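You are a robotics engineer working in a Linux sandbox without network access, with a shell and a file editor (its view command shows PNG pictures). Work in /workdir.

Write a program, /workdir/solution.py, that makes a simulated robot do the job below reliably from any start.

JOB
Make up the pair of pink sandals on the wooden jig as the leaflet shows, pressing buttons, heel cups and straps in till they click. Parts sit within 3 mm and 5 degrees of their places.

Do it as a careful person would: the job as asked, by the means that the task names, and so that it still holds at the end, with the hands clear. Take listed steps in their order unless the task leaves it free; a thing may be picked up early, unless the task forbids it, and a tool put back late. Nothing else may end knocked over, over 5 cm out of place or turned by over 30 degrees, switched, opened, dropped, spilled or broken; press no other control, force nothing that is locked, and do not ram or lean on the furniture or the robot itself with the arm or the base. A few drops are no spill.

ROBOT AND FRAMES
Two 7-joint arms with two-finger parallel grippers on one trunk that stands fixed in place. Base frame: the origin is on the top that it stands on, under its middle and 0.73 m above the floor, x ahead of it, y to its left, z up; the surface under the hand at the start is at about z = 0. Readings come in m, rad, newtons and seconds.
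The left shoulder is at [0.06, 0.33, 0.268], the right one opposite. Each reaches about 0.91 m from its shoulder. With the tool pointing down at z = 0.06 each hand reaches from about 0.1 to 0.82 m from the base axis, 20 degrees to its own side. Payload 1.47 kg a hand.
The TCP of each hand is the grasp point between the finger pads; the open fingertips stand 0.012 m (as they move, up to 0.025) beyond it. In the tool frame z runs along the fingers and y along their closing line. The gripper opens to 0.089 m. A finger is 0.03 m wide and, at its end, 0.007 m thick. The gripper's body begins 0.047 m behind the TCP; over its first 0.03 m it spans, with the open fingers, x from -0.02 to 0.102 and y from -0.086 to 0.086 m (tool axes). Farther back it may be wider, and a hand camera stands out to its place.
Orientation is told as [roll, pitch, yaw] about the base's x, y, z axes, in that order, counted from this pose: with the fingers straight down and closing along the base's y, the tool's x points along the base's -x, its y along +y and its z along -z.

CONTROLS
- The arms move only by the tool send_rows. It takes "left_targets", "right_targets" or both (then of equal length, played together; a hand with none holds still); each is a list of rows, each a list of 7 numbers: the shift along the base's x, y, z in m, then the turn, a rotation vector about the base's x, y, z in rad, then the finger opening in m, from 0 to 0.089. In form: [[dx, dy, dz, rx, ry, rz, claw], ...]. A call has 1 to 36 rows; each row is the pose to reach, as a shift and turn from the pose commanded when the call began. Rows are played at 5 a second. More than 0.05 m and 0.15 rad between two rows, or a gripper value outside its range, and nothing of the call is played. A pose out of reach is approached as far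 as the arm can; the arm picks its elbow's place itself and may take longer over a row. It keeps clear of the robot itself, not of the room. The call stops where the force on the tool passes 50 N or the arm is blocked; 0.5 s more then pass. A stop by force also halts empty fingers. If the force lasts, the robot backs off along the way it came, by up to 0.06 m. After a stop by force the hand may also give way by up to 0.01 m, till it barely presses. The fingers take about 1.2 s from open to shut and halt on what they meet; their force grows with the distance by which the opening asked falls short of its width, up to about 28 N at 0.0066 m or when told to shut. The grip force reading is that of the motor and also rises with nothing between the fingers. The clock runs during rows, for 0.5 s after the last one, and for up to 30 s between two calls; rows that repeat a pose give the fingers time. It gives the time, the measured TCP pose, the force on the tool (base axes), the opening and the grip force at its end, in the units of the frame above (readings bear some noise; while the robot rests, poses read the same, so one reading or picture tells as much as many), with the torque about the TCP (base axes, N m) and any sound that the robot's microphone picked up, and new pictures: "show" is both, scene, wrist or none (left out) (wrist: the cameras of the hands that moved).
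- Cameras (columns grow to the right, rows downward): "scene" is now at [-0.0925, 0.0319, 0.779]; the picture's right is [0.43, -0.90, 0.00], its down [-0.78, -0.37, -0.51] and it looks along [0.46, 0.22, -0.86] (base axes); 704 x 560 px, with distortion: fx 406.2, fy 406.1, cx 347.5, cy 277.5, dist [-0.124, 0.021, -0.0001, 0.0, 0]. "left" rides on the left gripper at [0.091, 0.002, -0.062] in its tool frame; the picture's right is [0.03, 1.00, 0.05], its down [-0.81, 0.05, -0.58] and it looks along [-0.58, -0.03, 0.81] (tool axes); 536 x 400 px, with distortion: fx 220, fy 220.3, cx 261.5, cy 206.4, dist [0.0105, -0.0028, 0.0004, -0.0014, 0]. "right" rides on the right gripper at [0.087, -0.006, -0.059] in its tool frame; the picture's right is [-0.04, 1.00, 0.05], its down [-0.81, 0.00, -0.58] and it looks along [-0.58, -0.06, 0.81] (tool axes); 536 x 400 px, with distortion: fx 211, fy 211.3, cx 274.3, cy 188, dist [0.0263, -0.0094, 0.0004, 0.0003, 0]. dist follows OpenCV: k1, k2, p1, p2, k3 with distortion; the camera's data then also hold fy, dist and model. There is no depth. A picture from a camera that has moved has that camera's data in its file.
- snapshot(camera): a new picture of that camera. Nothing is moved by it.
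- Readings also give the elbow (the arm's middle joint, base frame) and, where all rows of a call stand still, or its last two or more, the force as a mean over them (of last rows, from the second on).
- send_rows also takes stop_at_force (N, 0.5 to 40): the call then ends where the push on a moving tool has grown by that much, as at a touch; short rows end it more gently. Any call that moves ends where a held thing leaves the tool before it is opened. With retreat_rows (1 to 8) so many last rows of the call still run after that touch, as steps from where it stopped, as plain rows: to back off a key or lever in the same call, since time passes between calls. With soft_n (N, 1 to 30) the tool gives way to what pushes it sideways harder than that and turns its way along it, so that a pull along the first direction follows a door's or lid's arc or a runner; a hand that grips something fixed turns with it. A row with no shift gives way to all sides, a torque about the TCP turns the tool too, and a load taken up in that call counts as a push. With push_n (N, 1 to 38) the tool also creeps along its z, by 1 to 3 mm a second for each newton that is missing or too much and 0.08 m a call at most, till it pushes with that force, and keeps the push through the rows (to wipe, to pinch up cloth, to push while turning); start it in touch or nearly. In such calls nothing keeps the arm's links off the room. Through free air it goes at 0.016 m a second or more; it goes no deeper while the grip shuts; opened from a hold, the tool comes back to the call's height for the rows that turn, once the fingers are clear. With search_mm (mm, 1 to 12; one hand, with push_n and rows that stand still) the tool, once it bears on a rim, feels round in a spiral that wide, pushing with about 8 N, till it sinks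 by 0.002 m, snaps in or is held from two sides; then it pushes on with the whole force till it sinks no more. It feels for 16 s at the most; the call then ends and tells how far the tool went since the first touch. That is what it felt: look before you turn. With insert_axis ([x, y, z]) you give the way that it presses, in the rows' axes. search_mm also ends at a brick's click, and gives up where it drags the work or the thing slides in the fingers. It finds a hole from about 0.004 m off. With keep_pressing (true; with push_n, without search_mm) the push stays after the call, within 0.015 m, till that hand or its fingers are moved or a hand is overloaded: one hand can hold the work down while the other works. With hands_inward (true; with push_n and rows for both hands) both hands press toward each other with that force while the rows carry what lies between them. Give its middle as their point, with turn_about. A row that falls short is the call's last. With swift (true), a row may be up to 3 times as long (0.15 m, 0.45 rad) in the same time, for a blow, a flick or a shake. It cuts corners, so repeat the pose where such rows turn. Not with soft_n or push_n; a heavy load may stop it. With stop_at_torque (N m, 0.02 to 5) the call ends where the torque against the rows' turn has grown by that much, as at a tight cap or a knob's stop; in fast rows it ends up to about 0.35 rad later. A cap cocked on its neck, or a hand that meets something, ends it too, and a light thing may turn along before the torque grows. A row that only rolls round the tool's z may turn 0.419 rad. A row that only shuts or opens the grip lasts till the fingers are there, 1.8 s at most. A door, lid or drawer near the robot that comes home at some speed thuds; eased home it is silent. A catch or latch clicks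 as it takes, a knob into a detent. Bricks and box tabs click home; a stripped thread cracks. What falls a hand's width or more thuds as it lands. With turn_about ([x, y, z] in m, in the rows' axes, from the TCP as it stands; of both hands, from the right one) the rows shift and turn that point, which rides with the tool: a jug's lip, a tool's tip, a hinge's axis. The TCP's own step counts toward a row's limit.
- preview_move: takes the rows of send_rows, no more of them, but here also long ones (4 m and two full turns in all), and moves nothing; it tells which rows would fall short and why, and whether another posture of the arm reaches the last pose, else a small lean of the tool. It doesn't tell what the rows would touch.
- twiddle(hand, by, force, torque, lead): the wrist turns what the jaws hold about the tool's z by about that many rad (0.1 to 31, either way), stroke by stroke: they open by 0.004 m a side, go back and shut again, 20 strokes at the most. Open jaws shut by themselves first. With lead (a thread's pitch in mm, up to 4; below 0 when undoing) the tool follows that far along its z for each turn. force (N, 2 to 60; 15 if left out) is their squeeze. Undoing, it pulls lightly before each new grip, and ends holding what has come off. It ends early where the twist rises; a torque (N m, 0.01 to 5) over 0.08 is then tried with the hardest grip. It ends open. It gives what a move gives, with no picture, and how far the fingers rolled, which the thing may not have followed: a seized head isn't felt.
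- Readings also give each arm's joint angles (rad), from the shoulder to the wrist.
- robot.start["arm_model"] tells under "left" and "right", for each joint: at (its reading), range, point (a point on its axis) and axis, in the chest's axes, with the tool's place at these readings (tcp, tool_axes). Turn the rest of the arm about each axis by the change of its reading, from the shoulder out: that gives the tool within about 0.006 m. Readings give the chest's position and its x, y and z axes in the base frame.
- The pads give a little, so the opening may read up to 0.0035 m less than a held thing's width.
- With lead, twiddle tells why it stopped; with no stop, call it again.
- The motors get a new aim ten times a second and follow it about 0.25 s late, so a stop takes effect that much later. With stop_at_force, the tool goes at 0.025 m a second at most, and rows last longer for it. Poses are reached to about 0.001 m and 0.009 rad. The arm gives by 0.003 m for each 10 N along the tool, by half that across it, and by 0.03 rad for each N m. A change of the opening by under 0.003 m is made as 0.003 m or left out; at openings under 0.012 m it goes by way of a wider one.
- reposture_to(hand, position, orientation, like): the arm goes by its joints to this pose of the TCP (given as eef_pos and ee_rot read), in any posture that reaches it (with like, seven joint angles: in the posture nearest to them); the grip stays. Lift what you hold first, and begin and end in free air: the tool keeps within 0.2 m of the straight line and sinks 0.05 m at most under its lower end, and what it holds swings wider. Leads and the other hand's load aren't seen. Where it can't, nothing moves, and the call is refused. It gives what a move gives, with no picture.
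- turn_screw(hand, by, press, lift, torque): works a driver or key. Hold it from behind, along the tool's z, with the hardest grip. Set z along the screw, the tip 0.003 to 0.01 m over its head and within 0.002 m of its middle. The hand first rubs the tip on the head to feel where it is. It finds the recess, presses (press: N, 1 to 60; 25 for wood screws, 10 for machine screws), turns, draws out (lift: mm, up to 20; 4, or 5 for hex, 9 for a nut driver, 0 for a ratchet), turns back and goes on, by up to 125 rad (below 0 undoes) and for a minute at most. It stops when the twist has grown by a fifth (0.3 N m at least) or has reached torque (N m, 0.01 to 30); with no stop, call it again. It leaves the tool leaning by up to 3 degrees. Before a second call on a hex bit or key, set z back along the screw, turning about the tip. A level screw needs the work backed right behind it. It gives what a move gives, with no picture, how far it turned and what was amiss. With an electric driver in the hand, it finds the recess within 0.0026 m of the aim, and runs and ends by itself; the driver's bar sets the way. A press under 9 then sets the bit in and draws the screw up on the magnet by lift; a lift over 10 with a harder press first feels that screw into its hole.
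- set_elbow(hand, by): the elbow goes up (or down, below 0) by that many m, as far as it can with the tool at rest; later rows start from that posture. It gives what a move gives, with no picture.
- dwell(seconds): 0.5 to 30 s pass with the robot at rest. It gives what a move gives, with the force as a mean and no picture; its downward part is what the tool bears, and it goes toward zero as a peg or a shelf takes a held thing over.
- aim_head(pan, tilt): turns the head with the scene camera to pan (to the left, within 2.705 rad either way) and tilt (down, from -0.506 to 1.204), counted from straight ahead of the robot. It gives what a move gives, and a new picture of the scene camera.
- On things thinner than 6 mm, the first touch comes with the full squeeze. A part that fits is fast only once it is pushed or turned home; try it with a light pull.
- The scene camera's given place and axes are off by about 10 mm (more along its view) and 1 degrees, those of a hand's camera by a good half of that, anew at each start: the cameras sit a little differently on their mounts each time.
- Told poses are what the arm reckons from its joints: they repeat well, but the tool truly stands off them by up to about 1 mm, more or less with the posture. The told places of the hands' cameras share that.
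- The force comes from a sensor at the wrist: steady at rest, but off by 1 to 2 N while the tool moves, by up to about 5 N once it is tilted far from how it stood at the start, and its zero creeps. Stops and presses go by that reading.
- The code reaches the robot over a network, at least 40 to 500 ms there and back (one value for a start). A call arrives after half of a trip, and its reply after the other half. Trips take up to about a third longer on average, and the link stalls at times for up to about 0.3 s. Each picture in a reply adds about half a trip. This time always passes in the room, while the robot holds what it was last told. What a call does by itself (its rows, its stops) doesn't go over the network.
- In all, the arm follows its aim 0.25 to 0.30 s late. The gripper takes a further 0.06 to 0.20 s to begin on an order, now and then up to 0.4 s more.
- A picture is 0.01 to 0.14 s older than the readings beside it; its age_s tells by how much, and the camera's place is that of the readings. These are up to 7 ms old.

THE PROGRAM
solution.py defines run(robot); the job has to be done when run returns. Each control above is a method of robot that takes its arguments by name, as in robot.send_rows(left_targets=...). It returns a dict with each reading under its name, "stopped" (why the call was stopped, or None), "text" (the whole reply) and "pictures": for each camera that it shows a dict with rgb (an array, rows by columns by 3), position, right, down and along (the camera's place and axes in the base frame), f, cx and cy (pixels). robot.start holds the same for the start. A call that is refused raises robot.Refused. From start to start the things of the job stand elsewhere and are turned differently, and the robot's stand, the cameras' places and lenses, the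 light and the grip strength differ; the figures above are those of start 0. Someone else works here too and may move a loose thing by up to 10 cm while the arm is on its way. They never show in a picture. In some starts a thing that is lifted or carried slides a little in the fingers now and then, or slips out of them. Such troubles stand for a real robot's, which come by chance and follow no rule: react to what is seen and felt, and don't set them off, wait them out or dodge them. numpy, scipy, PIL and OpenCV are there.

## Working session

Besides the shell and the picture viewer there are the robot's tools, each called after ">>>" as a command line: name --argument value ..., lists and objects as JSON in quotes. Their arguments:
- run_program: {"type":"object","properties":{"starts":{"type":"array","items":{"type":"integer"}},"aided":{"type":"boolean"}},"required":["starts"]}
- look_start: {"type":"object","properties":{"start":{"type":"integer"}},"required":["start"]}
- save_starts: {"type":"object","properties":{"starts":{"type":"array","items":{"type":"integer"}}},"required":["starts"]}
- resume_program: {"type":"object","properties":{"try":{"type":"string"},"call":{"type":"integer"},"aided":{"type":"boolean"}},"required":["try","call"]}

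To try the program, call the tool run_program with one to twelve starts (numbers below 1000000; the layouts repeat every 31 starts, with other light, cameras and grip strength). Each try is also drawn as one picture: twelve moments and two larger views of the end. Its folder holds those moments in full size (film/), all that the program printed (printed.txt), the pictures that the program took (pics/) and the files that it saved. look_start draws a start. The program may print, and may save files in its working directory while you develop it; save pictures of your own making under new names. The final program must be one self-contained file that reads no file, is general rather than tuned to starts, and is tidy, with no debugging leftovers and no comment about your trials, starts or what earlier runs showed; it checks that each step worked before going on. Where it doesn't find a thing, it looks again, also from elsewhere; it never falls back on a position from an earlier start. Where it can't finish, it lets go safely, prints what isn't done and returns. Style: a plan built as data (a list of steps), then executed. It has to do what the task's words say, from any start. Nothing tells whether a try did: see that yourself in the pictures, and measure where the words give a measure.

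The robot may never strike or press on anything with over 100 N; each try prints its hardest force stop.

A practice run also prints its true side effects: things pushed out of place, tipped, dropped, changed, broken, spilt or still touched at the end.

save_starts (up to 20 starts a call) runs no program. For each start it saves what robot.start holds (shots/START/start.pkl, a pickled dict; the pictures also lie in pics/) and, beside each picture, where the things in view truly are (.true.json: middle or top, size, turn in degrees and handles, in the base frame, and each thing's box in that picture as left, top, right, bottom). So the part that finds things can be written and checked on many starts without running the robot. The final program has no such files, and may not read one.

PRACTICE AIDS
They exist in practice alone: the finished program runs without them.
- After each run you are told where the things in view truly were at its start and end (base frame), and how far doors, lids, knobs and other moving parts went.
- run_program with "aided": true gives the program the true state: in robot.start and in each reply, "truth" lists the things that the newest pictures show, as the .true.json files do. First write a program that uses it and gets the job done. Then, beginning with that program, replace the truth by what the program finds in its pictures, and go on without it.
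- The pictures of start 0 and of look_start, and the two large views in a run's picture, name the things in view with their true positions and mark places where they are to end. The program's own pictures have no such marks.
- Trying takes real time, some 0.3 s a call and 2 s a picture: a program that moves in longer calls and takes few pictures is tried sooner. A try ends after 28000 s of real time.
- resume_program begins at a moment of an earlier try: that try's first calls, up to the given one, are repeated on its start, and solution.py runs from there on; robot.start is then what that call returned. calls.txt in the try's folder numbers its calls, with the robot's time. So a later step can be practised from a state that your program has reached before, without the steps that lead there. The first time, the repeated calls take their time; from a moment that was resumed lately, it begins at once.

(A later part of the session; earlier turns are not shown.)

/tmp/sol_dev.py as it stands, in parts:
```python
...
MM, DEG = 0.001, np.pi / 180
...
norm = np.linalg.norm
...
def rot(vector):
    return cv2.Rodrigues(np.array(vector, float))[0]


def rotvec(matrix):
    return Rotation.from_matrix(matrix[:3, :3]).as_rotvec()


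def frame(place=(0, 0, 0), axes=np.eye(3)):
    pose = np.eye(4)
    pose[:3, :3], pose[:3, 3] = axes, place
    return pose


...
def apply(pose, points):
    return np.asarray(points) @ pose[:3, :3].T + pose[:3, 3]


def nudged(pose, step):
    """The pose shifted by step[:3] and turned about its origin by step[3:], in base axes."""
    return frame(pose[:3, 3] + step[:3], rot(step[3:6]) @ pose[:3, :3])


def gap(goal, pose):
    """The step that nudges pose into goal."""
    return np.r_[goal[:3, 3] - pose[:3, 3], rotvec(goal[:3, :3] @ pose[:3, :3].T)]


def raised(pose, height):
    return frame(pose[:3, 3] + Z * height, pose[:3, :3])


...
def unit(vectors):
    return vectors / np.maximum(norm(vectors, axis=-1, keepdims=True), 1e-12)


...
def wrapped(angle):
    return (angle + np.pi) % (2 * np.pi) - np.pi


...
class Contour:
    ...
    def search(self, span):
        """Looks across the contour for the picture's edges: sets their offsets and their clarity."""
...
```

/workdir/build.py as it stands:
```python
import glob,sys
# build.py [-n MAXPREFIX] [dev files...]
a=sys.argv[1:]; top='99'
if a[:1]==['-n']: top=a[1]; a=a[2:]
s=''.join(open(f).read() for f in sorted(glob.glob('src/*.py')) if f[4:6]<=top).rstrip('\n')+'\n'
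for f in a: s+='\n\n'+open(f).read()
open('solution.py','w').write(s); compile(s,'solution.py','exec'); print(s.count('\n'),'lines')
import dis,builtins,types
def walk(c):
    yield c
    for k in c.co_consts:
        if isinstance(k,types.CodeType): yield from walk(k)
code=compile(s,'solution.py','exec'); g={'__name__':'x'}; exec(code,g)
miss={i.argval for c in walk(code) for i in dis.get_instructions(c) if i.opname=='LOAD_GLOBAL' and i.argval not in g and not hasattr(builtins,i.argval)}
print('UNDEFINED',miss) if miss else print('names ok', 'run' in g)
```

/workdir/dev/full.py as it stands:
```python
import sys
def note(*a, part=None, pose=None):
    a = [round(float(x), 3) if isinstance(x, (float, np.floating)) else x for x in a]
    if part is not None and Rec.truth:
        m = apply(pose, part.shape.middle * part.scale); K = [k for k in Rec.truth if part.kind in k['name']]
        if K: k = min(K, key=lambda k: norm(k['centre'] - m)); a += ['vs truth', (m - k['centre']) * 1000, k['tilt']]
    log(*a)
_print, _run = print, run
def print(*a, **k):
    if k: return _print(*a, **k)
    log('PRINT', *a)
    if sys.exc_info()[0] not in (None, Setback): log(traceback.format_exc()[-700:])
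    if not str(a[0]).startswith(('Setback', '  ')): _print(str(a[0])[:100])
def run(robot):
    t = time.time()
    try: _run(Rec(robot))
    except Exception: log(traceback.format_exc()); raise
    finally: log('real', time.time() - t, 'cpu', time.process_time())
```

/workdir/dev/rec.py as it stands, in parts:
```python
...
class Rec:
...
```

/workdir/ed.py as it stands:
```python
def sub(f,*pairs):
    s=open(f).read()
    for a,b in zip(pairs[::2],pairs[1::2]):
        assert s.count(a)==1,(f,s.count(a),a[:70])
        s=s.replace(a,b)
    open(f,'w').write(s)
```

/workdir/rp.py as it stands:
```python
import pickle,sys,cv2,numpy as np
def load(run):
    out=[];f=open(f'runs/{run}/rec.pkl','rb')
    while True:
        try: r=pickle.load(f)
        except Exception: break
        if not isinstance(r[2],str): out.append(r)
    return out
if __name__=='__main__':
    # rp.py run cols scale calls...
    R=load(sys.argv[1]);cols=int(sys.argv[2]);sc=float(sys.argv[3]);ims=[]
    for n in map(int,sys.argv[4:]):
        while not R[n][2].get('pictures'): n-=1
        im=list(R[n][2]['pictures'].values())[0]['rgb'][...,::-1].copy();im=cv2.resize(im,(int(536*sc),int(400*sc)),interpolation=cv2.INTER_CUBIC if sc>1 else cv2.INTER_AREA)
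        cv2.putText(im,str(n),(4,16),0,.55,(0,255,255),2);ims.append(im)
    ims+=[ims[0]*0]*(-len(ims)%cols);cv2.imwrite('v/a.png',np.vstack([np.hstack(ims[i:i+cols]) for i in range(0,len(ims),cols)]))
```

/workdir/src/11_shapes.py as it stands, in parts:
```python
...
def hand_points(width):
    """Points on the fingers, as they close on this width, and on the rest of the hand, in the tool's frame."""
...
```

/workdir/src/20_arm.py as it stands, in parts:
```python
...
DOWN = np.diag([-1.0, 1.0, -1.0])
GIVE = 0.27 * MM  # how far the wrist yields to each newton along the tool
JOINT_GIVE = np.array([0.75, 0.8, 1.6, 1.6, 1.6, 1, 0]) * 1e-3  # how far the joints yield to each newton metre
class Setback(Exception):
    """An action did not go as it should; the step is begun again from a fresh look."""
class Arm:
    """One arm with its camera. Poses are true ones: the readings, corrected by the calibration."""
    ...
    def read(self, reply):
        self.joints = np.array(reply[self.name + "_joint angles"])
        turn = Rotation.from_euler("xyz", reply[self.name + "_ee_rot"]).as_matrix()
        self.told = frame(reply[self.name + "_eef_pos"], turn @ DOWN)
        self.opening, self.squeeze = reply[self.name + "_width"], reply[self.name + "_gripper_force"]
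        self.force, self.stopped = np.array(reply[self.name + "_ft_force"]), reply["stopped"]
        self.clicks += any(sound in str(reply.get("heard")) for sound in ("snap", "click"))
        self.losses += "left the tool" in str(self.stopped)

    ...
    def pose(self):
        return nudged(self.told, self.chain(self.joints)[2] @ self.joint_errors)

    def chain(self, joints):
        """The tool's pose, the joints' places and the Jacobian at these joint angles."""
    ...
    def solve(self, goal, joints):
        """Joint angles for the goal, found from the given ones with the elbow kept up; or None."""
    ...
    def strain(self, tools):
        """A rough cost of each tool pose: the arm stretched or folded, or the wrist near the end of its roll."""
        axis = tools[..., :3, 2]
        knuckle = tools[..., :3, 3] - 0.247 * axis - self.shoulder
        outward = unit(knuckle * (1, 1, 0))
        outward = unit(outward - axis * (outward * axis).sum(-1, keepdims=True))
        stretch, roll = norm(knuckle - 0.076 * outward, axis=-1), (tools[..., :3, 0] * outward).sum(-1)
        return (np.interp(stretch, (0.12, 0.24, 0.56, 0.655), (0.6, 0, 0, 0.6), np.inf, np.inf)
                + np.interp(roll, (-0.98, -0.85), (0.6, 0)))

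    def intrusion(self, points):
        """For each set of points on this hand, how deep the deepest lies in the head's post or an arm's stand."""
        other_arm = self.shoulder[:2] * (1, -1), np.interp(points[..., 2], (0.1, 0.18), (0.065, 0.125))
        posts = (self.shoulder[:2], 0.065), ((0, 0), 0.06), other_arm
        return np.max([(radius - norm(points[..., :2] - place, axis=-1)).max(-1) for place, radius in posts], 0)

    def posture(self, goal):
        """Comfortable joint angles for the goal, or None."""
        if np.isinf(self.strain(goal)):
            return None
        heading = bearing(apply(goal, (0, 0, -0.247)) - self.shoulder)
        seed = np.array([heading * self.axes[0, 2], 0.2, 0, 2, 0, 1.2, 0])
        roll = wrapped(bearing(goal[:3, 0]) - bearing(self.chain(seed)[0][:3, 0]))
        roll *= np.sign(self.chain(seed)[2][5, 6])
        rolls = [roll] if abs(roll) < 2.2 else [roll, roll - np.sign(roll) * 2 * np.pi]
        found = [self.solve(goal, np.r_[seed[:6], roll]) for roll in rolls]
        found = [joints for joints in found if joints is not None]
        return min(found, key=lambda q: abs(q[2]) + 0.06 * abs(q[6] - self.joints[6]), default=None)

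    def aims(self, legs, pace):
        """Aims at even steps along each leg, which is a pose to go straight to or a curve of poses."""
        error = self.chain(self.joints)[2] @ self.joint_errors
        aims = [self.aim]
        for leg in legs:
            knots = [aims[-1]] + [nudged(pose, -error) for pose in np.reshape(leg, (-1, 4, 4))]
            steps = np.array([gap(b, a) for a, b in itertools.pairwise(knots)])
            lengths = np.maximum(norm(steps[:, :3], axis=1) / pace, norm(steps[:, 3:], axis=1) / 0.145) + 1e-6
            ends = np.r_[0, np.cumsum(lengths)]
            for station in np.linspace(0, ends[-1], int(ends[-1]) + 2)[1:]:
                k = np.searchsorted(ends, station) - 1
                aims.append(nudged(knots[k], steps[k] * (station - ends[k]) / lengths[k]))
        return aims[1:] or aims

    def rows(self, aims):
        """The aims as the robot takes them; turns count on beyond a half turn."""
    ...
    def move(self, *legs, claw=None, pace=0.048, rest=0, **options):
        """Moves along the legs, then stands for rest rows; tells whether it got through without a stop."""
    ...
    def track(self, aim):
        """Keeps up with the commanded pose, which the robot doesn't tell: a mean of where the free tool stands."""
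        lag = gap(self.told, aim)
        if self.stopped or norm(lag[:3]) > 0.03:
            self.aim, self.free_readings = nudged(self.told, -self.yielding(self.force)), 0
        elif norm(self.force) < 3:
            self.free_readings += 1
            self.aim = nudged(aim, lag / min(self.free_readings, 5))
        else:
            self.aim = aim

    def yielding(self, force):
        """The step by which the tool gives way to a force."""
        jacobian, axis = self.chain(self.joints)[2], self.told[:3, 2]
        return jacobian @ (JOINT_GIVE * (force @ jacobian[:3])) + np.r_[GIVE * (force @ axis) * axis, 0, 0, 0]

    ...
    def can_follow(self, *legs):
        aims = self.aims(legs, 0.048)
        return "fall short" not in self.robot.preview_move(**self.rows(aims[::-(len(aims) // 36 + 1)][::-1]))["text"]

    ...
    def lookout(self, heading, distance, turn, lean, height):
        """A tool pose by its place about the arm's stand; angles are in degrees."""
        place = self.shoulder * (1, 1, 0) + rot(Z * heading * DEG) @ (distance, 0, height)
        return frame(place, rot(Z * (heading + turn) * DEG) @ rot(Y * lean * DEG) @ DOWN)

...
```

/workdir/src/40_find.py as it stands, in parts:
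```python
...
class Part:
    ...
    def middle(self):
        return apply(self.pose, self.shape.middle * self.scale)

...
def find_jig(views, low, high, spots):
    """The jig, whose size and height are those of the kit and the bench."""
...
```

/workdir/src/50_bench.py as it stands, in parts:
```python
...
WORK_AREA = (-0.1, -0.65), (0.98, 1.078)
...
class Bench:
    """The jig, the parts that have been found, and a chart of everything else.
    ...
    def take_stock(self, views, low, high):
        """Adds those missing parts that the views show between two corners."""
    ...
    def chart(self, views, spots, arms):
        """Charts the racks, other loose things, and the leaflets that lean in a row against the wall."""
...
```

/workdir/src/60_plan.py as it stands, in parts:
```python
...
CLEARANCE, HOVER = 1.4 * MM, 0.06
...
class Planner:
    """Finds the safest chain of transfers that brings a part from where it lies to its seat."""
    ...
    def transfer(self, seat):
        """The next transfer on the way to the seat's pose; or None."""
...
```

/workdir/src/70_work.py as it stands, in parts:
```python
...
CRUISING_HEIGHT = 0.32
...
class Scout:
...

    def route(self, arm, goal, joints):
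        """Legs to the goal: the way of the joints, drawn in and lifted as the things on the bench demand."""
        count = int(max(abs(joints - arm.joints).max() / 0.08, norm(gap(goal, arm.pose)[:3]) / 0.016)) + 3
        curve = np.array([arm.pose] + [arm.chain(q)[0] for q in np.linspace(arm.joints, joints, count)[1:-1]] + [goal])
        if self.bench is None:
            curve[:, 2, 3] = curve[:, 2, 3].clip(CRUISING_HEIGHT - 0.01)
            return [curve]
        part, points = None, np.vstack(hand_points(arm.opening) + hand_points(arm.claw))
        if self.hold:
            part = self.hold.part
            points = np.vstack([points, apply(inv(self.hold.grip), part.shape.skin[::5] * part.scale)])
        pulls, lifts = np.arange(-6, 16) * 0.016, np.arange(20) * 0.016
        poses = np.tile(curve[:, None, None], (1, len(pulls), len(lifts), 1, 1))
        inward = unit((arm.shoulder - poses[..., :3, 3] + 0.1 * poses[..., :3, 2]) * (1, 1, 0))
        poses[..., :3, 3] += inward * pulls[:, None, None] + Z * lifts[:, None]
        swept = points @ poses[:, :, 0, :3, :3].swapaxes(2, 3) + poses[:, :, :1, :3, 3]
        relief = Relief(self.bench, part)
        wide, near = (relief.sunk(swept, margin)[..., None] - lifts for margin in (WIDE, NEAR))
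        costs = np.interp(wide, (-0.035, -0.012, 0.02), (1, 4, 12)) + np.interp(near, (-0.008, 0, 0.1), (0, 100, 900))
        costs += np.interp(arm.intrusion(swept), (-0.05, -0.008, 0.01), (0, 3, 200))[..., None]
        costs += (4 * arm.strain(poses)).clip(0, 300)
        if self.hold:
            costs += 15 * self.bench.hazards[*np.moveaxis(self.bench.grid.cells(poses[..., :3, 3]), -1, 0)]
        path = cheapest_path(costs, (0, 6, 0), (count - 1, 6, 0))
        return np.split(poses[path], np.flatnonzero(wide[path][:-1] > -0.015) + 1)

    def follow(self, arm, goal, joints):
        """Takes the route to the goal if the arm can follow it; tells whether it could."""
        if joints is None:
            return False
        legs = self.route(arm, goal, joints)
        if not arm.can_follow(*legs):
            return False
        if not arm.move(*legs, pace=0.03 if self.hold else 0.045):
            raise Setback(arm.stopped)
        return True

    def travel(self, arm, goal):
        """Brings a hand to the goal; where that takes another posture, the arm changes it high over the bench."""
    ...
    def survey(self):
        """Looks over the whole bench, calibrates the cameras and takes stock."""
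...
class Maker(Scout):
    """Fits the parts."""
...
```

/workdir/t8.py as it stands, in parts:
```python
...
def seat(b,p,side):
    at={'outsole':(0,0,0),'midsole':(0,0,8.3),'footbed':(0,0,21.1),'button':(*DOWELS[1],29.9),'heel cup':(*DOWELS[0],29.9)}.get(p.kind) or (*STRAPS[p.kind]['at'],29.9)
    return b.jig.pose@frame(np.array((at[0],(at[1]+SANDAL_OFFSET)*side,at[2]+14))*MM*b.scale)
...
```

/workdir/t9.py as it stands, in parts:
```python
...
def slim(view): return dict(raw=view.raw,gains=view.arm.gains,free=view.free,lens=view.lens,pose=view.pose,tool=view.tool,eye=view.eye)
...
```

```bash
cd /workdir && cat t8.py t11.py dev/data.py xlib.py ed.py | cut -c1-220; python - <<'E'
import json,glob,numpy as np
out=[]
for s in range(31):
    P={}
    for f in glob.glob(f'shots/{s}/pics/*.true.json'):
        T=json.load(open(f))
        T=T if isinstance(T,list) else list(T.values())[0]
        for k in T:
            if isinstance(k,dict) and any(w in k['name'] for w in('button','sole','footbed','strap','cup')): P[tuple(k['centre'])]=k['name']
    d=sorted((round(float(np.hypot(c[0]-.06,c[1]-.33)),3),n[-6:]) for c,n in P.items())
    out.append((s,d[:2]))
print(out)
E
```

```text
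exec(open('dev/data.py').read())
def note(*a,**k): pass
def seat(b,p,side):
    at={'outsole':(0,0,0),'midsole':(0,0,8.3),'footbed':(0,0,21.1),'button':(*DOWELS[1],29.9),'heel cup':(*DOWELS[0],29.9)}.get(p.kind) or (*STRAPS[p.kind]['at'],29.9)
    return b.jig.pose@frame(np.array((at[0],(at[1]+SANDAL_OFFSET)*side,at[2]+14))*MM*b.scale)
def lean(T): return round(np.arccos(-T[2,2].clip(-1,1))/DEG)
ims=[]
for run in sys.argv[1:] or RUNS:
    arms,V,cloud,T=survey(run);t=time.time();b=Bench(find_jig(V,*WORK_AREA,cloud),[]);b.take_stock(V,*WORK_AREA);b.chart(V,cloud,arms)
    print(run,'%.0fs'%(time.time()-t),dict(b.missing),[(p.kind,round(p.score,2)) for p in b.parts if not any(p.kind in k['name'] and norm(k['centre']-p.middle)<.006 for k in T)])
    r=Relief(b);im=cv2.applyColorMap((np.sqrt(r.levels[NEAR]/.3)*255).clip(0,255).astype(np.uint8),cv2.COLORMAP_JET)
    for s in r.free_spots(.04,arms,9): cv2.circle(im,b.grid.cells(s)[::-1],3,(255,255,255),-1)
    ims.append(im[::-1,::-1][40:400,130:670])
    for kind in SOLES+('button',)+UPPERS:
        for k,p in enumerate(sorted([p for p in b.parts if p.kind==kind],key=lambda p:-p.middle[1])):
            S=seat(b,p,p.side or (1,-1)[k%2]);print(' |',kind[:3],end='');t=time.time()
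            if kind=='button' and k>1: S=S@frame((-.0764*b.scale,0,0))
            for n in range(5):
                m=Planner(b,arms,p,[]).transfer(S)
                if m is None: print(' NONE',p.middle,end='');break
                print(' %s%d>%d%s %.1f'%(m.arm.name[0],lean(m.pose@m.grip),lean(m.target@m.grip),'*'*int(m.width<.021),m.cost),end='');p.pose=m.target
                if m.final: break
            p.pose=S
            if time.time()-t>2: print(' (%.0fs)'%(time.time()-t),end='')
    print()
sheet(ims,cols=2)
# offline route test
exec(open('dev/data.py').read())
def note(*a,**k):pass
arms,V,cloud,T=survey('013_start34');b=Bench(find_jig(V,*WORK_AREA,cloud),[]);b.take_stock(V,*WORK_AREA);b.chart(V,cloud,arms)
s=Scout.__new__(Scout);s.arms,s.bench,s.hold=arms,b,None
for p in b.parts:
  if p.kind in UPPERS:
    m=Planner(b,arms,p,[]).transfer(b.jig.pose@frame((0,.06,.044)));a=m.arm
    A,B=raised(m.pose@m.grip,.035),raised(m.target@m.grip,.035)
    a.joints=a.posture(A);a.told=A;a.opening=a.claw=m.width;p.pose=raised(m.pose,.035);s.hold=Hold(a,p,m.width);t=time.time()
    L=s.route(a,B,a.posture(B));P=np.vstack(L);p.pose=m.pose
    print(p.kind,'%.2fs'%(time.time()-t),len(L),len(P),(P[::len(P)//5,:3,3]*100).round().astype(int).tolist(),a.strain(P).max().round(2))
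exec(open('dev/replay.py').read())
import os
def survey(run,n=13):
    """views, calibrated (cached calibration)"""
    R=load(run)
    class Rb: start=R[0][2]
    arms={k:Arm(Rb,k) for k in('left','right')};V=[];T={}
    for i,(name,kw,r) in enumerate(R):
        if 't' in r:
            for a in arms.values(): a.read(r)
        for t in r.get('truth') or []: T.setdefault((t['name'],tuple(np.round(t['centre'],2))),t)
        if name=='snapshot' and kw['camera'] in arms:
            V.append(View(arms[kw['camera']],r['pictures'][kw['camera']]));V[-1].n=i
            if len(V)==n: break
    f=f'runs/{run}/cal{n}.pkl'
    if not os.path.exists(f):
        cloud=calibrate(list(arms.values()),V);pickle.dump((cloud,[(a.mount,a.joint_errors) for a in arms.values()]),open(f,'wb'))
    cloud,S=pickle.load(open(f,'rb'))
    for a,s in zip(arms.values(),S): a.mount,a.joint_errors=s;balance_colours(a,V)
    for v in V: v.update()
    return list(arms.values()),V,cloud,[t for t in T.values() if 'leaflet' not in t['name']]
RUNS=[f'013_start{s}' for s in (34,39,43,56,57,61)]
import numpy as np, pickle, time
from scipy.spatial.transform import Rotation as Rot
R0=np.diag([-1.,1,-1])
def rpy(r,p,y): return Rot.from_euler('xyz',[r,p,y]).as_matrix()@R0
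D=np.radians
class X:
    def __init__(s,robot):
        s.r=robot; s.last=robot.start; s.n=0; s.log=[]
        s.w={h:robot.start[h+'_width'] for h in('left','right')}
    def pose(s,h): return np.array(s.last[h+'_eef_pos']),rpy(*s.last[h+'_ee_rot'])
    def go(s,h,p=None,R=None,w=None,step=0.04,astep=0.13,hold=0,**kw):
        p0,Ra=s.pose(h)
        p=p0 if p is None else np.array(p,float); R=Ra if R is None else R
        if w is not None: s.w[h]=w
        rv=Rot.from_matrix(R@Ra.T).as_rotvec(); d=p-p0
        n=max(1,int(np.ceil(max(np.linalg.norm(d)/step,np.linalg.norm(rv)/astep))))
        m=min(n,36-hold)
        rows=[[*map(float,d*(i+1)/n),*map(float,rv*(i+1)/n),float(min(s.w[h],0.089))] for i in range(m)]
        rows+=[rows[-1]]*hold
        s.last=s.r.send_rows(**{h+'_targets':rows},**kw)
        if s.last['stopped']: print('STOP',s.last['stopped'])
        elif m<n: return s.go(h,p,R,w,step,astep,hold,**kw)
        return s.last
    def snap(s,h,tag):
        r=s.r.snapshot(camera=h)
        pic=dict(r['pictures'][h]); 
        if h!='scene': pic['tcp'],pic['R']=s.pose(h); pic['w']=s.last[h+'_width']; pic['q']=s.last[h+'_joint angles']
        pic['tag']=tag; pic['hand']=h; pic['truth']=r.get('truth')
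        pickle.dump(pic,open('p%03d.pkl'%s.n,'wb')); s.n+=1
        return r
    def view(s,h,target,dist,yaw,pitch,roll=0):
        R=Rot.from_euler('z',yaw).as_matrix()@rpy(roll,pitch,0)
        c=np.array([.091,.002,-.062]); a=np.array([-.58,-.03,.81])
        p=np.array(target)-R@(a*dist)-R@c
        s.go(h,p,R,hold=1)
        q,Rq=s.pose(h); print('view',s.n,np.round(p,3),'err',np.round(q-p,4),np.round(Rot.from_matrix(Rq@R.T).as_rotvec(),3),s.last[h+'_joint angles'])
import cv2
def rot(v): return cv2.Rodrigues(np.asarray(v,float))[0]
def rvec(R): return Rot.from_matrix(R).as_rotvec()
class Kin:
    def __init__(s,start,h):
        m=start['arm_model'][h]; c=np.array(start['chest position']); A=np.array(start['chest axes']).T
        s.at=np.array(m['at']); s.lim=np.array(m['range']); s.P=np.array(m['point'])@A.T+c; s.A=np.array(m['axis'])@A.T
        s.A/=np.linalg.norm(s.A,axis=1)[:,None]
        s.p=A@m['tcp']+c; s.R=A@np.array(m['tool_axes']).T
    def fk(s,q):
        R=np.eye(3);t=np.zeros(3);P=[];A=[]
        for i in range(7):
            P.append(R@s.P[i]+t);A.append(R@s.A[i])
            R=R@rot(s.A[i]*(q[i]-s.at[i])); t=P[-1]-R@s.P[i]
        return R@s.p+t,R@s.R,np.array(P),np.array(A)
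    def solve(s,p,R,q,n=60):
        q=np.array(q,float); lo,hi=s.lim[:,0]+.08,s.lim[:,1]-.08; q=q.clip(lo,hi)
        for k in range(n):
            a,Ra,P,A=s.fk(q); e=np.r_[p-a,.2*rvec(R@Ra.T)]
            J=np.r_[np.cross(A,a-P).T,.2*A.T]
            z=np.zeros(7); z[2]=-.3*q[2]*(k<n-10)
            for _ in range(2):
                d=z+J.T@np.linalg.solve(J@J.T+1e-4*np.eye(6),e-J@z)
                b=((q<=lo)&(d<0))|((q>=hi)&(d>0))
                if not b.any(): break
                J[:,b]=0; z[b]=0
            q=(q+d*min(1,.4/max(abs(d).max(),1e-9))).clip(lo,hi)
        return q,np.linalg.norm(e)
    def ik(s,p,R):
        w=p-R[:,2]*.25-s.P[0]; az=np.arctan2(w[1],w[0]); best=None
        for j7 in(-2.5,0,2.5):
            q,e=s.solve(p,R,[az*s.A[0][2],0,0,1.9,0,1.2,j7])
            c=e*1000+abs(q[2])+.3*abs(q[4])
            if best is None or c<best[0]: best=c,q,e
        return best[1:]
def campose(start,h,target,dist,yaw,lean):
    """camera looks at target from dist; its axis leans from vertical by lean toward yaw"""
    pic=start['pictures'][h];Rt=rpy(*start[h+'_ee_rot']);c=Rt.T@(pic['position']-start[h+'_eef_pos']);a=Rt.T@pic['along']
    R=rot([0,0,yaw])@rpy(0,np.arctan2(-a[0],a[2])-lean,0)
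    return np.array(target)-R@(a*dist+c),R
def repo(x,h,p,R):
    k=Kin(x.r.start,h); q,e=k.ik(np.array(p),R)
    if e>.002: print('no ik',p,e); return False
    t0=x.last['t']
    try: x.last=x.r.reposture_to(hand=h,position=list(map(float,p)),orientation=list(map(float,Rot.from_matrix(R@R0).as_euler('xyz'))),like=list(map(float,q)))
    except x.r.Refused as ex: print('refused',np.round(p,3),np.round(q,2),ex); return False
    a,Ra=x.pose(h); print('repo',x.n,np.round(p,3),'dt %.1f'%(x.last['t']-t0),np.round((a-p)*1000,1),np.round(rvec(Ra@R.T),3),'dq',np.round(np.array(x.last[h+'_joint angles'])-q,2),x.last['stopped'])
    return True
def visit(x,h,p,R,tag,zs=0.15):
    a,_=x.pose(h)
    if Kin(x.r.start,h).ik(p,R)[1]>.002: print('unreach',tag); return
    if a[2]<zs-.005: x.go(h,[a[0],a[1],zs])
    if not repo(x,h,[p[0],p[1],max(p[2],zs)],R): return
    if p[2]<zs: x.go(h,p,R,hold=1,step=.03)
    x.snap(h,tag)
def sub(f,*pairs):
    s=open(f).read()
    for a,b in zip(pairs[::2],pairs[1::2]):
        assert s.count(a)==1,(f,s.count(a),a[:70])
        s=s.replace(a,b)
    open(f,'w').write(s)Traceback (most recent call last):
  File "<stdin>", line 8, in <module>
TypeError: 'float' object is not iterable
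```

```bash
cd /workdir && cat lst.py | head -12; cat dev/replay.py | head -12
```

```text
import json,sys,pickle
for s in map(int,sys.argv[1:]):
    d=json.load(open(f'shots/{s}/pics/000_scene.true.json'))
    p=pickle.load(open(f'shots/{s}/start.pkl','rb'))
    print('== start',s,[k for k in d if k not in('things',)],p['left_eef_pos'],p['right_eef_pos'],p['head pan, tilt'])
    for t in d['things']:
        print('  %-22s'%t['name'],t['centre'],t['size'],t['yaw'],t['tilt'],t['foot_top_z'],{k:v for k,v in t.items() if k not in('name','centre','size','yaw','tilt','foot_top_z','box')} or '')
import pickle,sys,glob,time
from rp import load
for f in sorted(glob.glob('src/*.py')): exec(open(f).read())
np.set_printoptions(suppress=True,precision=2,linewidth=200)
def replay(run,ncal):
    R=load(run)
    class Rb: start=R[0][2]
    arms={n:Arm(Rb,n) for n in('left','right')};V={}
    for n,(name,kw,r) in enumerate(R):
        if 't' in r:
            for a in arms.values(): a.read(r)
        if name=='snapshot' and kw['camera'] in arms: V[n]=View(arms[kw['camera']],r['pictures'][kw['camera']]);V[n].truth=r.get('truth');V[n].n=n
```

```bash
cd /workdir && python - <<'E'
import json,glob,numpy as np,pickle
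out=[]
for s in range(31):
    P={}
    for f in glob.glob(f'shots/{s}/pics/*.true.json'):
        for k in json.load(open(f))['things']:
            if any(w in k['name'] for w in('button','sole','footbed','strap','cup')): P[tuple(k['centre'])]=k['name']
    d=sorted((round(float(np.hypot(c[0]-.06,c[1]-.33))*1000),n[-6:-3]) for c,n in P.items())
    print(s,*d[0],*d[1],end=' | ')
print()
exec(open('dev/data.py').read())
class Rb: start=pickle.load(open('shots/0/start.pkl','rb'))
a=Arm(Rb,'left')
def stretch(t):
    ax=t[:3,2];k=t[:3,3]-.247*ax-a.shoulder;o=unit(k*(1,1,0));o=unit(o-ax*(o@ax));return norm(k-.076*o)
for lean in (0,15,30,45,60):
  print(lean,end=': ')
  for d in (.09,.1,.11,.12,.14,.16,.18,.2,.22,.25):
    r=[]
    for z in(.03,.09):
        t=a.lookout(0,d,180,-lean,z);q=a.posture(t);r.append((round(stretch(t),3),None if q is None else round(q[3],2)))
    print(d,*min(r),end=' | ')
  print()
E
```

```text
0 106 el  236  st | 1 152 but 207 el  | 2 278 uts 284 but | 3 146 but 182 but | 4 116 but 149 but | 5 114 but 231 but | 6 156 but 174 but | 7 139 but 154 but | 8 170 but 234 but | 9 119 but 120 but | 10 106 but 145 but | 11 286 but 293 but | 12 154 but 161 ids | 13 210 but 237 ids | 14 200 oot 211 uts | 15 121 but 194 but | 16 126 but 151 but | 17 156  st 186 but | 18 123 but 147 but | 19 143 but 265 uts | 20 177 ids 195 ids | 21 162 uts 175 but | 22 157 ids 195 uts | 23 154 oot 237 ids | 24 125 but 182 ids | 25 162 el  247 oot | 26 144 but 183 el  | 27 138 but 204 but | 28 136 but 163  st | 29 202 uts 211 but | 30 163 uts 169 but | 
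0: 0.09 0.017 None | 0.1 0.026 None | 0.11 0.035 None | 0.12 0.045 None | 0.14 0.065 None | 0.16 0.084 None | 0.18 0.104 None | 0.2 0.124 3.09 | 0.22 0.144 None | 0.25 0.174 3.02 | 
15: 0.09 0.083 None | 0.1 0.093 None | 0.11 0.103 None | 0.12 0.112 None | 0.14 0.132 None | 0.16 0.152 None | 0.18 0.172 3.03 | 0.2 0.192 2.96 | 0.22 0.211 2.9 | 0.25 0.241 2.8 | 
30: 0.09 0.148 None | 0.1 0.158 3.08 | 0.11 0.168 3.04 | 0.12 0.178 3.01 | 0.14 0.198 2.94 | 0.16 0.218 2.88 | 0.18 0.238 2.81 | 0.2 0.258 2.74 | 0.22 0.278 2.67 | 0.25 0.308 2.57 | 
45: 0.09 0.211 2.9 | 0.1 0.221 2.87 | 0.11 0.231 2.83 | 0.12 0.241 2.8 | 0.14 0.261 2.73 | 0.16 0.281 2.66 | 0.18 0.301 2.59 | 0.2 0.321 2.52 | 0.22 0.341 2.45 | 0.25 0.371 2.33 | 
60: 0.09 0.266 2.71 | 0.1 0.276 2.68 | 0.11 0.286 2.64 | 0.12 0.296 2.61 | 0.14 0.316 2.54 | 0.16 0.336 2.46 | 0.18 0.356 2.39 | 0.2 0.376 2.32 | 0.22 0.396 2.24 | 0.25 0.426 2.12 | 
```

```bash
cd /workdir && python - <<'E'
from ed import sub
sub('src/20_arm.py',
'''        self.force, self.stopped = np.array(reply[self.name + "_ft_force"]), reply["stopped"]
''','''        self.force = np.array(reply[self.name + "_ft_force"])
        self.stopped = reply["stopped"] or ("the arm fell short" if "out of reach" in reply["text"] else None)
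''',
'(0.12, 0.24, 0.56, 0.655)','(0.19, 0.26, 0.56, 0.655)',
'''        if self.stopped or norm(lag[:3]) > 0.03:
''','''        if self.stopped or norm((lag - self.yielding(self.force))[:3]) > 0.006:
''',
'''    def aims(self, legs, pace):''','''    def curves(self, goal, joints):
        """Two ways to the goal: level, with the tool turning about the vertical, and the way of the joints."""
        start = self.joints
        if abs(start[2]) > np.pi / 2:  # the same posture has a second set of shoulder angles
            start = np.r_[wrapped(start[:3] * (1, -1, 1) + (np.pi, 0, np.pi)), start[3:]]
        if (upright := self.solve(self.pose, start)) is not None:
            start = upright
        count = int(max(abs(joints - start).max() / 0.08, norm(gap(goal, self.pose)[:3]) / 0.016)) + 3
        jointed = np.array([self.pose] + [self.chain(q)[0] for q in np.linspace(start, joints, count)[1:-1]] + [goal])
        yaw = sum(gap(b, a)[5] for a, b in itertools.pairwise(jointed))
        *_, sine, cosine = Rotation.from_rotvec(gap(goal, self.pose)[3:]).as_quat()
        yaw += wrapped(2 * np.arctan2(sine, cosine) - yaw)
        tilt, level = rotvec(rot(-Z * yaw) @ goal[:3, :3] @ self.pose[:3, :3].T), jointed.copy()
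        level[:, :3, :3] = [rot(Z * yaw * share) @ rot(tilt * share) for share in np.linspace(0, 1, count)]
        level[:, :3, :3] @= self.pose[:3, :3]
        level[:, :3, 3] += WRIST * (level - jointed)[:, :3, 2]
        level[:, 2, 3] = np.linspace(self.pose[2, 3], goal[2, 3], count)
        return level, jointed

    def aims(self, legs, pace):''',
'knuckle = tools[..., :3, 3] - 0.247 * axis','knuckle = tools[..., :3, 3] - WRIST * axis',
'apply(goal, (0, 0, -0.247))','apply(goal, -Z * WRIST)',
'''GIVE = 0.27 * MM''','''WRIST = 0.247  # from the TCP back to the wrist's knuckle
GIVE = 0.27 * MM''')
sub('src/70_work.py',
'''    def route(self, arm, goal, joints):
        """Legs to the goal: the way of the joints, drawn in and lifted as the things on the bench demand."""
        count = int(max(abs(joints - arm.joints).max() / 0.08, norm(gap(goal, arm.pose)[:3]) / 0.016)) + 3
        curve = np.array([arm.pose] + [arm.chain(q)[0] for q in np.linspace(arm.joints, joints, count)[1:-1]] + [goal])
''','''    def route(self, arm, curve):
        """Legs along a curve of poses, drawn in and lifted as the things on the bench demand."""
''','(count - 1, 6, 0))','(len(curve) - 1, 6, 0))',
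'''        """Takes the route to the goal if the arm can follow it; tells whether it could."""
        if joints is None:
            return False
        legs = self.route(arm, goal, joints)
        if not arm.can_follow(*legs):
            return False
        if not arm.move(*legs, pace=0.03 if self.hold else 0.045):
            raise Setback(arm.stopped)
        return True
''','''        """Takes a route to the goal that the arm can follow; tells whether there was one."""
        for curve in arm.curves(goal, joints) if joints is not None else ():
            legs = self.route(arm, curve)
            if arm.can_follow(*legs):
                note("route", np.vstack(legs)[:, 2, 3].max() - self.bench.table, self.hold.part.kind) if self.hold else 0
                if not arm.move(*legs, pace=0.03 if self.hold else 0.045):
                    raise Setback(arm.stopped)
                return True
        return False
''')
E
python build.py dev/rec.py dev/full.py
cat > t27.py <<'E'
# lag statistics & curves offline from slim records
exec(open('dev/data.py').read())
L=[];H=[]
for d in sorted(glob.glob('runs/'+sys.argv[1])):
    if not os.path.exists(d+'/slim.pkl'): continue
    R=pickle.load(open(d+'/slim.pkl','rb'))
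    class Rb: start=pickle.load(open(d+'/rec.pkl','rb'))[2]
    arms={k:Arm(Rb,k) for k in('left','right')};prev=None
    for n,(name,kw,r) in enumerate(R):
        if name=='send_rows':
            a=arms['left' if 'left_targets' in kw else 'right'];row=np.array(kw[a.name+'_targets'][-1]);aim=nudged(a.aim,row[:6])
            if prev=='preview_move' and a.squeeze>2 and len(kw[a.name+'_targets'])<36 and (q:=a.posture(aim)) is not None:
                c=a.curves(aim,q);H.append([max(k[:,2,3])-max(k[[0,-1],2,3]) for k in c]+[np.isinf(a.strain(k)).any() for k in c]+[norm(gap(c[0][-1],aim))])
            a.read(r);lag=gap(a.told,aim)-a.yielding(a.force)
            if not a.stopped: L.append((norm(lag[:3])*1000,norm(a.force),n,int(d.split('start')[1])))
            a.track(aim)
        if name=='reposture_to': a=arms[kw['hand']];a.read(r);a.aim=a.told
        prev=name
L=np.array(sorted(L));print(len(L));print(L[-12:]);H=np.array(H);print(len(H),H.max(0),H.mean(0),np.sort(H[:,1])[-10:])
E
OMP_NUM_THREADS=1 python t27.py '032*'
```

```text
1894 lines
names ok True
1832
[[  2.36   8.16 202.   102.  ]
 [  2.46   2.11 377.   103.  ]
 [  2.7    0.54 384.   103.  ]
 [  2.71   3.32 457.   103.  ]
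 [  2.82   3.51 459.   103.  ]
 [  2.83   3.47 456.   103.  ]
 [  3.26  43.28 386.   104.  ]
 [  3.47   2.67 450.   103.  ]
 [  3.49   3.52 453.   103.  ]
 [  3.55   3.19 458.   103.  ]
 [  3.74   3.47 455.   103.  ]
 [  3.98   3.78 454.   103.  ]]
97 [0.   0.02 1.   1.   0.  ] [0.   0.   0.06 0.06 0.  ] [0.   0.   0.01 0.01 0.01 0.01 0.01 0.01 0.02 0.02]
```

```bash
cd /workdir && cat > t28.py <<'E'
exec(open('t8.py').read().split('ims=[]')[0])
arms,V,cloud,T=survey('013_start34');b=Bench(find_jig(V,*WORK_AREA,cloud),[]);b.take_stock(V,*WORK_AREA);b.chart(V,cloud,arms)
b.parts=[p for p in b.parts if norm(p.middle[:2]-(.06,.33))>.25]+[next(p for p in b.parts if p.kind=='button')];p=b.parts[-1]
for flip in (0,1):
 for d in (.09,.105,.12,.14,.17,.2):
  print(d,end='')
  for h in (-60,-15,20,70):
    p.pose=frame(np.r_[.06+d*np.cos(h*DEG),.33+d*np.sin(h*DEG),b.table+.0097*flip],rot(X*np.pi*flip));S=seat(b,p,1);print(' |',end='')
    for n in range(5):
        m=Planner(b,arms,p,[]).transfer(S)
        if m is None: print(' NONE',end='');break
        print(' %s%d>%d %.1f'%(m.arm.name[0],lean(m.pose@m.grip),lean(m.target@m.grip),m.cost),end='');p.pose=m.target
        if m.final: break
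  print()
E
OMP_NUM_THREADS=1 python t28.py; OMP_NUM_THREADS=1 python t8.py
```

```text
0.09 | r30>30 7.2 l30>30 3.0 l0>0 1.1 | l60>60 6.3 l0>0 1.1 | l60>60 6.0 l0>0 1.1 | l60>60 5.8 l0>0 1.1
0.105 | r30>30 6.3 l30>30 3.0 l0>0 1.1 | l60>60 5.7 l0>0 1.1 | l60>60 4.9 l0>0 1.1 | l60>60 4.9 l0>0 1.1
0.12 | r30>30 6.1 l30>30 3.0 l0>0 1.1 | l60>60 5.4 l0>0 1.1 | l45>45 4.6 l0>0 1.1 | l45>45 4.5 l0>0 1.1
0.14 | l30>30 3.4 l0>0 1.1 | l45>45 3.9 l0>0 1.1 | l45>45 4.0 l0>0 1.1 | l30>30 3.4 l0>0 1.1
0.17 | l30>30 3.2 l0>0 1.1 | l45>45 3.3 l0>0 1.1 | l45>45 3.4 l0>0 1.1 | l30>30 3.2 l0>0 1.1
0.2 | l30>30 2.9 l0>0 1.1 | l30>30 3.2 l0>0 1.1 | l15>15 3.3 l0>0 1.1 | l30>30 3.0 l0>0 1.1
0.09 | r30>60 11.3 r0>0 5.7 l30>60 4.5 l0>0 1.1 | l60>30 10.6 l60>30 5.1 l0>0 1.1 | l60>30 10.4 l60>30 5.1 l0>0 1.1 | l60>30 10.4 l30>60 5.0 l0>0 1.1
0.105 | r60>30 9.9 r0>0 5.7 l30>60 4.5 l0>0 1.1 | r60>30 10.4 r0>0 5.7 l30>60 4.5 l0>0 1.1 | l60>30 9.4 l60>30 5.1 l0>0 1.1 | l60>30 9.4 l30>60 5.0 l0>0 1.1
0.12 | r60>30 9.6 r0>0 5.7 l30>60 4.5 l0>0 1.1 | l60>30 9.8 l30>60 4.9 l0>0 1.1 | l60>30 9.3 l30>60 5.0 l0>0 1.1 | l60>30 9.3 l30>60 4.9 l0>0 1.1
0.14 | l60>30 8.7 l60>30 5.1 l0>0 1.1 | l60>30 8.7 l60>30 5.1 l0>0 1.1 | l60>30 8.7 l60>30 5.1 l0>0 1.1 | l60>30 8.7 l60>30 5.1 l0>0 1.1
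0.17 | l60>30 8.5 l60>30 5.1 l0>0 1.1 | l60>30 8.7 l60>30 5.1 l0>0 1.1 | l60>30 8.8 l30>60 5.0 l0>0 1.1 | l60>30 8.6 l30>60 5.0 l0>0 1.1
0.2 | l60>30 8.4 l60>30 5.1 l0>0 1.1 | l60>30 8.7 l60>30 5.1 l0>0 1.1 | l60>30 9.3 l60>30 5.1 l0>0 1.1 | l60>30 8.4 l60>30 5.1 l0>0 1.1
Still running in the background as job /tmp/bash_jobs.1000/5fa81ce07af7 (pid 7431).
```

```bash
cat /tmp/bash_jobs.1000/5fa81ce07af7/stdout | tail -n +13 | cut -c1-700; top -bn1 | head -12
```

```text
top - 22:49:32 up  9:02,  0 users,  load average: 1.01, 0.92, 0.68
Tasks: 83 total, 2 running, 81 sleep, 0 d-sleep, 0 stopped, 0 zombie
%Cpu(s): 52.5 us,  0.0 sy,  0.0 ni, 47.5 id,  0.0 wa,  0.0 hi,  0.0 si,  0.0 st 
MiB Mem :   3984.7 total,   3053.4 free,    786.0 used,    385.2 buff/cache     
MiB Swap:      0.0 total,      0.0 free,      0.0 used.   3198.7 avail Mem 

  PID USER      PR  NI    VIRT    RES    SHR S  %CPU  %MEM     TIME+ COMMAND
 7436 agent     20   0  892244 520484  53764 R  99.4  12.8   4:50.26 python3.13
 4426 root      20   0       0      0      0 I   5.0   0.0   0:02.38 kworker/0+
    1 root      10 -10   67984  13544   9968 S   0.0   0.3   1:38.50 process_a+
    2 root      20   0       0      0      0 S   0.0   0.0   0:00.01 kthreadd
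    3 root      20   0       0      0      0 S   0.0   0.0   0:00.00 pool_work+
```

```bash
cd /workdir && python - <<'E'
from ed import sub
sub('src/20_arm.py','(0.19, 0.26, 0.56, 0.655)','(0.182, 0.26, 0.56, 0.655)')
E
cat > dev/near.py <<'E'
def note(*a, **k): pass
def run(robot):
    robot = Rec(robot); m = Maker(robot); out = []
    class B:
        class jig: middle = np.array([.44, .3, 0])
    for arm in m.arms:
        side = np.sign(arm.shoulder[1]); aside = 0.75 - side * (arm.shoulder - B.jig.middle)[1]
        m.travel(arm, arm.lookout(side * np.interp(aside, (0, 0.26), (0, 45)), 0.36, 180, 0, CRUISING_HEIGHT))
        arm.move(claw=.035)
    body = hand_points(.023)[1]
    for arm in m.arms:
        for d, h in itertools.product((.1, .115, .13), (-50, -15, 20, 55)):
            place = np.r_[.06 + d * np.cos(h * DEG), .33 + d * np.sin(h * DEG), 0.006]
            for lean, yaw in ([(l, y) for l in (30, -45, -60) for y in (-45, -20, 20, 45)] if arm.name == 'left' else [(l, y) for l in (30, 15, -45) for y in (-70, -35, 0)]):
                R = rot(Z * (h + yaw) * DEG) @ rot(Y * abs(lean) * DEG) @ rot(Z * np.pi * (lean > 0)) @ DOWN
                tool = frame(place + Z * .005, R) @ frame(-Z * .025); hover = raised(tool, HOVER)
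                i = max(arm.intrusion(apply(t, body)) for t in (tool, hover))
                if i > 0.005 or (q := arm.posture(hover)) is None or arm.posture(tool) is None: continue
                pre = hover @ frame(-Z * .08)
                aims = arm.aims([arm.curves(pre, arm.solve(pre, q) if arm.solve(pre, q) is not None else q)[0], hover], .048); aims = aims[::-(len(aims) // 30 + 1)][::-1] + [raised(tool, z) for z in (.045, .03, .015, 0)]
                t = robot.preview_move(**arm.rows(aims))['text']
                out.append((arm.name, d, h, lean, yaw, tool, q, t, len(aims)))
    pickle.dump(out, open('near.pkl', 'wb'))
E
python build.py dev/rec.py dev/near.py
```

```text
1899 lines
names ok True
```

>>> run_program --starts '[103]' --aided true

```text
start 103: the program ran to its end; ended at 24 s after 60 calls; force stops 0; side effects: none; picture: runs/033_start103/film.png
truly, at the start (base frame, m): left black outsole middle [0.36, 0.487, 0.016], turned -6.0 degrees; left cork midsole middle [0.244, 0.034, 0.005], turned 6.0 degrees; left cream footbed middle [0.469, 0.684, 0.003], turned 5.0 degrees; right black outsole middle [0.31, 0.14, 0.016], turned -11.0 degrees; right cork midsole middle [0.374, 0.581, 0.005], turned -11.0 degrees; right cream footbed middle [0.294, -0.104, 0.003], turned -12.0 degrees; teal cushion button middle [0.275, 0.389, 0.003], turned 74.0 degrees; teal cushion button middle [0.201, 0.461, 0.003], turned -115.0 degrees; pink heel cup middle [0.557, 0.476, 0.023], turned -10.0 degrees; pink buckle strap middle [0.577, 0.555, 0.029], turned -10.0 degrees; pink flower strap middle [0.676, 0.631, 0.008], turned -137.0 degrees; teal cushion button middle [0.201, 0.365, 0.003], turned -123.0 degrees; teal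 cushion button middle [0.162, 0.303, 0.003], turned -161.0 degrees; pink heel cup middle [0.649, -0.06, 0.019], turned -84.0 degrees; pink buckle strap middle [0.48, 0.013, 0.029], turned -10.0 degrees; pink flower strap middle [0.648, -0.141, 0.008], turned -10.0 degrees
truly, at the end (base frame, m): left black outsole middle [0.36, 0.487, 0.016], turned -6.0 degrees; left cork midsole middle [0.244, 0.034, 0.005], turned 6.0 degrees; left cream footbed middle [0.469, 0.684, 0.003], turned 5.0 degrees; right black outsole middle [0.31, 0.14, 0.016], turned -11.0 degrees; right cork midsole middle [0.374, 0.581, 0.005], turned -11.0 degrees; right cream footbed middle [0.294, -0.104, 0.003], turned -12.0 degrees; teal cushion button middle [0.275, 0.389, 0.003], turned 74.0 degrees; teal cushion button middle [0.201, 0.461, 0.003], turned -115.0 degrees; pink heel cup middle [0.557, 0.476, 0.023], turned -10.0 degrees; pink buckle strap middle [0.577, 0.555, 0.029], turned -10.0 degrees; pink flower strap middle [0.676, 0.631, 0.008], turned -137.0 degrees; teal cushion button middle [0.201, 0.365, 0.003], turned -123.0 degrees; teal cushion button middle [0.162, 0.303, 0.003], turned -161.0 degrees; pink heel cup middle [0.649, -0.06, 0.019], turned -84.0 degrees; pink buckle strap middle [0.48, 0.013, 0.029], turned -10.0 degrees; pink flower strap middle [0.648, -0.141, 0.008], turned -10.0 degrees
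```

```bash
cd /workdir && cat > t29.py <<'E'
exec(open('dev/data.py').read())
import re
class Rb: start=pickle.load(open('runs/033_start103/rec.pkl','rb'))[2]
A={k:Arm(Rb,k) for k in('left','right')};body=hand_points(.023)[1]
for name,d,h,lean,yaw,tool,q,t,n in pickle.load(open('runs/033_start103/near.pkl','rb')):
    a=A[name];m=re.search(r'short: row ([\d, ]+)',t)
    print(name[0],d,h,lean,yaw,'intr %.0f %.0f strain %.2f'%(*[a.intrusion(apply(x,body))*1000 for x in(tool,raised(tool,HOVER))],a.strain(tool)),'j3 %.1f'%q[2],'OK' if not m else f'rows {m[1][:3]}..{m[1][-4:]}/{n} '+('body' if 'body' in t else 'other')+(' noclear' if 'no clear' in t else ''))
E
python t29.py; cat /tmp/bash_jobs.1000/5fa81ce07af7/stdout | tail -n +13 | cut -c1-700
```

```text
l 0.1 -50 -45 -45 intr -7 -7 strain 0.71 j3 0.0 OK
l 0.1 -50 -45 45 intr -7 -7 strain 0.72 j3 -0.0 rows 16,.. 20 /20 body
l 0.1 -15 -45 -45 intr -8 -8 strain 0.71 j3 0.0 rows 15,.. 19 /19 body
l 0.1 -15 -45 45 intr -8 -8 strain 0.71 j3 -0.0 rows 27,.. 31 /31 body
l 0.1 20 -45 -45 intr -7 -7 strain 0.71 j3 0.0 rows 17,.. 21 /21 body
l 0.1 20 -45 45 intr -7 -7 strain 0.71 j3 -0.0 rows 22,.. 26 /26 body
l 0.1 55 -45 -45 intr -7 -7 strain 0.72 j3 0.0 rows 22,.. 25 /25 body
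l 0.1 55 -45 45 intr -7 -7 strain 0.72 j3 -0.0 OK
l 0.115 -50 -45 -45 intr -15 -15 strain 0.56 j3 -0.0 OK
l 0.115 -50 -45 45 intr -22 -22 strain 0.56 j3 0.0 OK
l 0.115 -15 -45 -45 intr -22 -22 strain 0.56 j3 -0.0 OK
l 0.115 -15 -45 45 intr -22 -22 strain 0.56 j3 0.0 OK
l 0.115 20 -45 -45 intr -22 -22 strain 0.56 j3 -0.0 OK
l 0.115 20 -45 45 intr -22 -22 strain 0.56 j3 0.0 OK
l 0.115 55 -45 -45 intr -22 -22 strain 0.56 j3 -0.0 OK
l 0.115 55 -45 45 intr -22 -22 strain 0.56 j3 0.0 OK
l 0.13 -50 30 -20 intr -65 -65 strain 0.49 j3 -0.0 OK
l 0.13 -50 30 20 intr -65 -65 strain 0.49 j3 0.0 OK
l 0.13 -50 -60 -45 intr -21 -21 strain 0.10 j3 -0.3 OK
l 0.13 -50 -60 -20 intr -70 -70 strain 0.56 j3 -0.6 OK
l 0.13 -50 -60 20 intr -71 -71 strain 0.56 j3 0.6 OK
l 0.13 -50 -60 45 intr -62 -62 strain 0.10 j3 0.3 OK
l 0.13 -15 30 -20 intr -65 -65 strain 0.49 j3 -0.0 OK
l 0.13 -15 30 20 intr -65 -65 strain 0.49 j3 0.0 OK
l 0.13 -15 -60 -45 intr -62 -62 strain 0.10 j3 -0.3 OK
l 0.13 -15 -60 -20 intr -71 -71 strain 0.56 j3 -0.6 OK
l 0.13 -15 -60 20 intr -71 -71 strain 0.56 j3 0.6 OK
l 0.13 -15 -60 45 intr -62 -62 strain 0.10 j3 0.3 OK
l 0.13 20 30 -20 intr -65 -65 strain 0.49 j3 -0.0 OK
l 0.13 20 30 20 intr -65 -65 strain 0.49 j3 0.0 OK
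l 0.13 20 -60 -45 intr -62 -62 strain 0.10 j3 -0.3 OK
l 0.13 20 -60 -20 intr -71 -71 strain 0.56 j3 -0.6 OK
l 0.13 20 -60 20 intr -71 -71 strain 0.56 j3 0.6 OK
l 0.13 20 -60 45 intr -62 -62 strain 0.10 j3 0.3 OK
l 0.13 55 30 -20 intr -65 -65 strain 0.49 j3 -0.0 OK
l 0.13 55 30 20 intr -65 -65 strain 0.49 j3 0.0 OK
l 0.13 55 -60 -45 intr -62 -62 strain 0.10 j3 -0.3 OK
l 0.13 55 -60 -20 intr -70 -70 strain 0.56 j3 -0.6 OK
l 0.13 55 -60 20 intr -70 -70 strain 0.56 j3 0.6 OK
l 0.13 55 -60 45 intr -62 -62 strain 0.10 j3 0.3 OK
r 0.1 -50 30 0 intr -26 1 strain 0.00 j3 0.0 OK
r 0.1 -15 30 0 intr -27 1 strain 0.03 j3 0.0 OK
r 0.115 -50 30 -35 intr -36 -0 strain 0.45 j3 0.0 OK
r 0.115 -50 30 0 intr -41 -14 strain 0.00 j3 0.0 OK
r 0.115 -15 30 -35 intr -36 -0 strain 0.00 j3 0.0 OK
r 0.115 -15 30 0 intr -42 -14 strain 0.04 j3 0.0 OK
r 0.115 20 30 -35 intr -36 -0 strain 0.44 j3 0.0 OK
r 0.13 -50 30 -35 intr -51 -14 strain 0.41 j3 0.0 OK
r 0.13 -50 30 0 intr -56 -29 strain 0.00 j3 0.0 OK
r 0.13 -50 15 0 intr -11 4 strain 0.00 j3 0.0 rows 17,.. 23 /23 other
r 0.13 -15 30 -35 intr -51 -14 strain 0.00 j3 0.0 OK
r 0.13 -15 30 0 intr -57 -29 strain 0.06 j3 0.0 OK
r 0.13 -15 15 0 intr -11 4 strain 0.01 j3 0.0 OK
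r 0.13 20 30 -35 intr -51 -14 strain 0.51 j3 0.0 rows 22 ..22 /28 other
```

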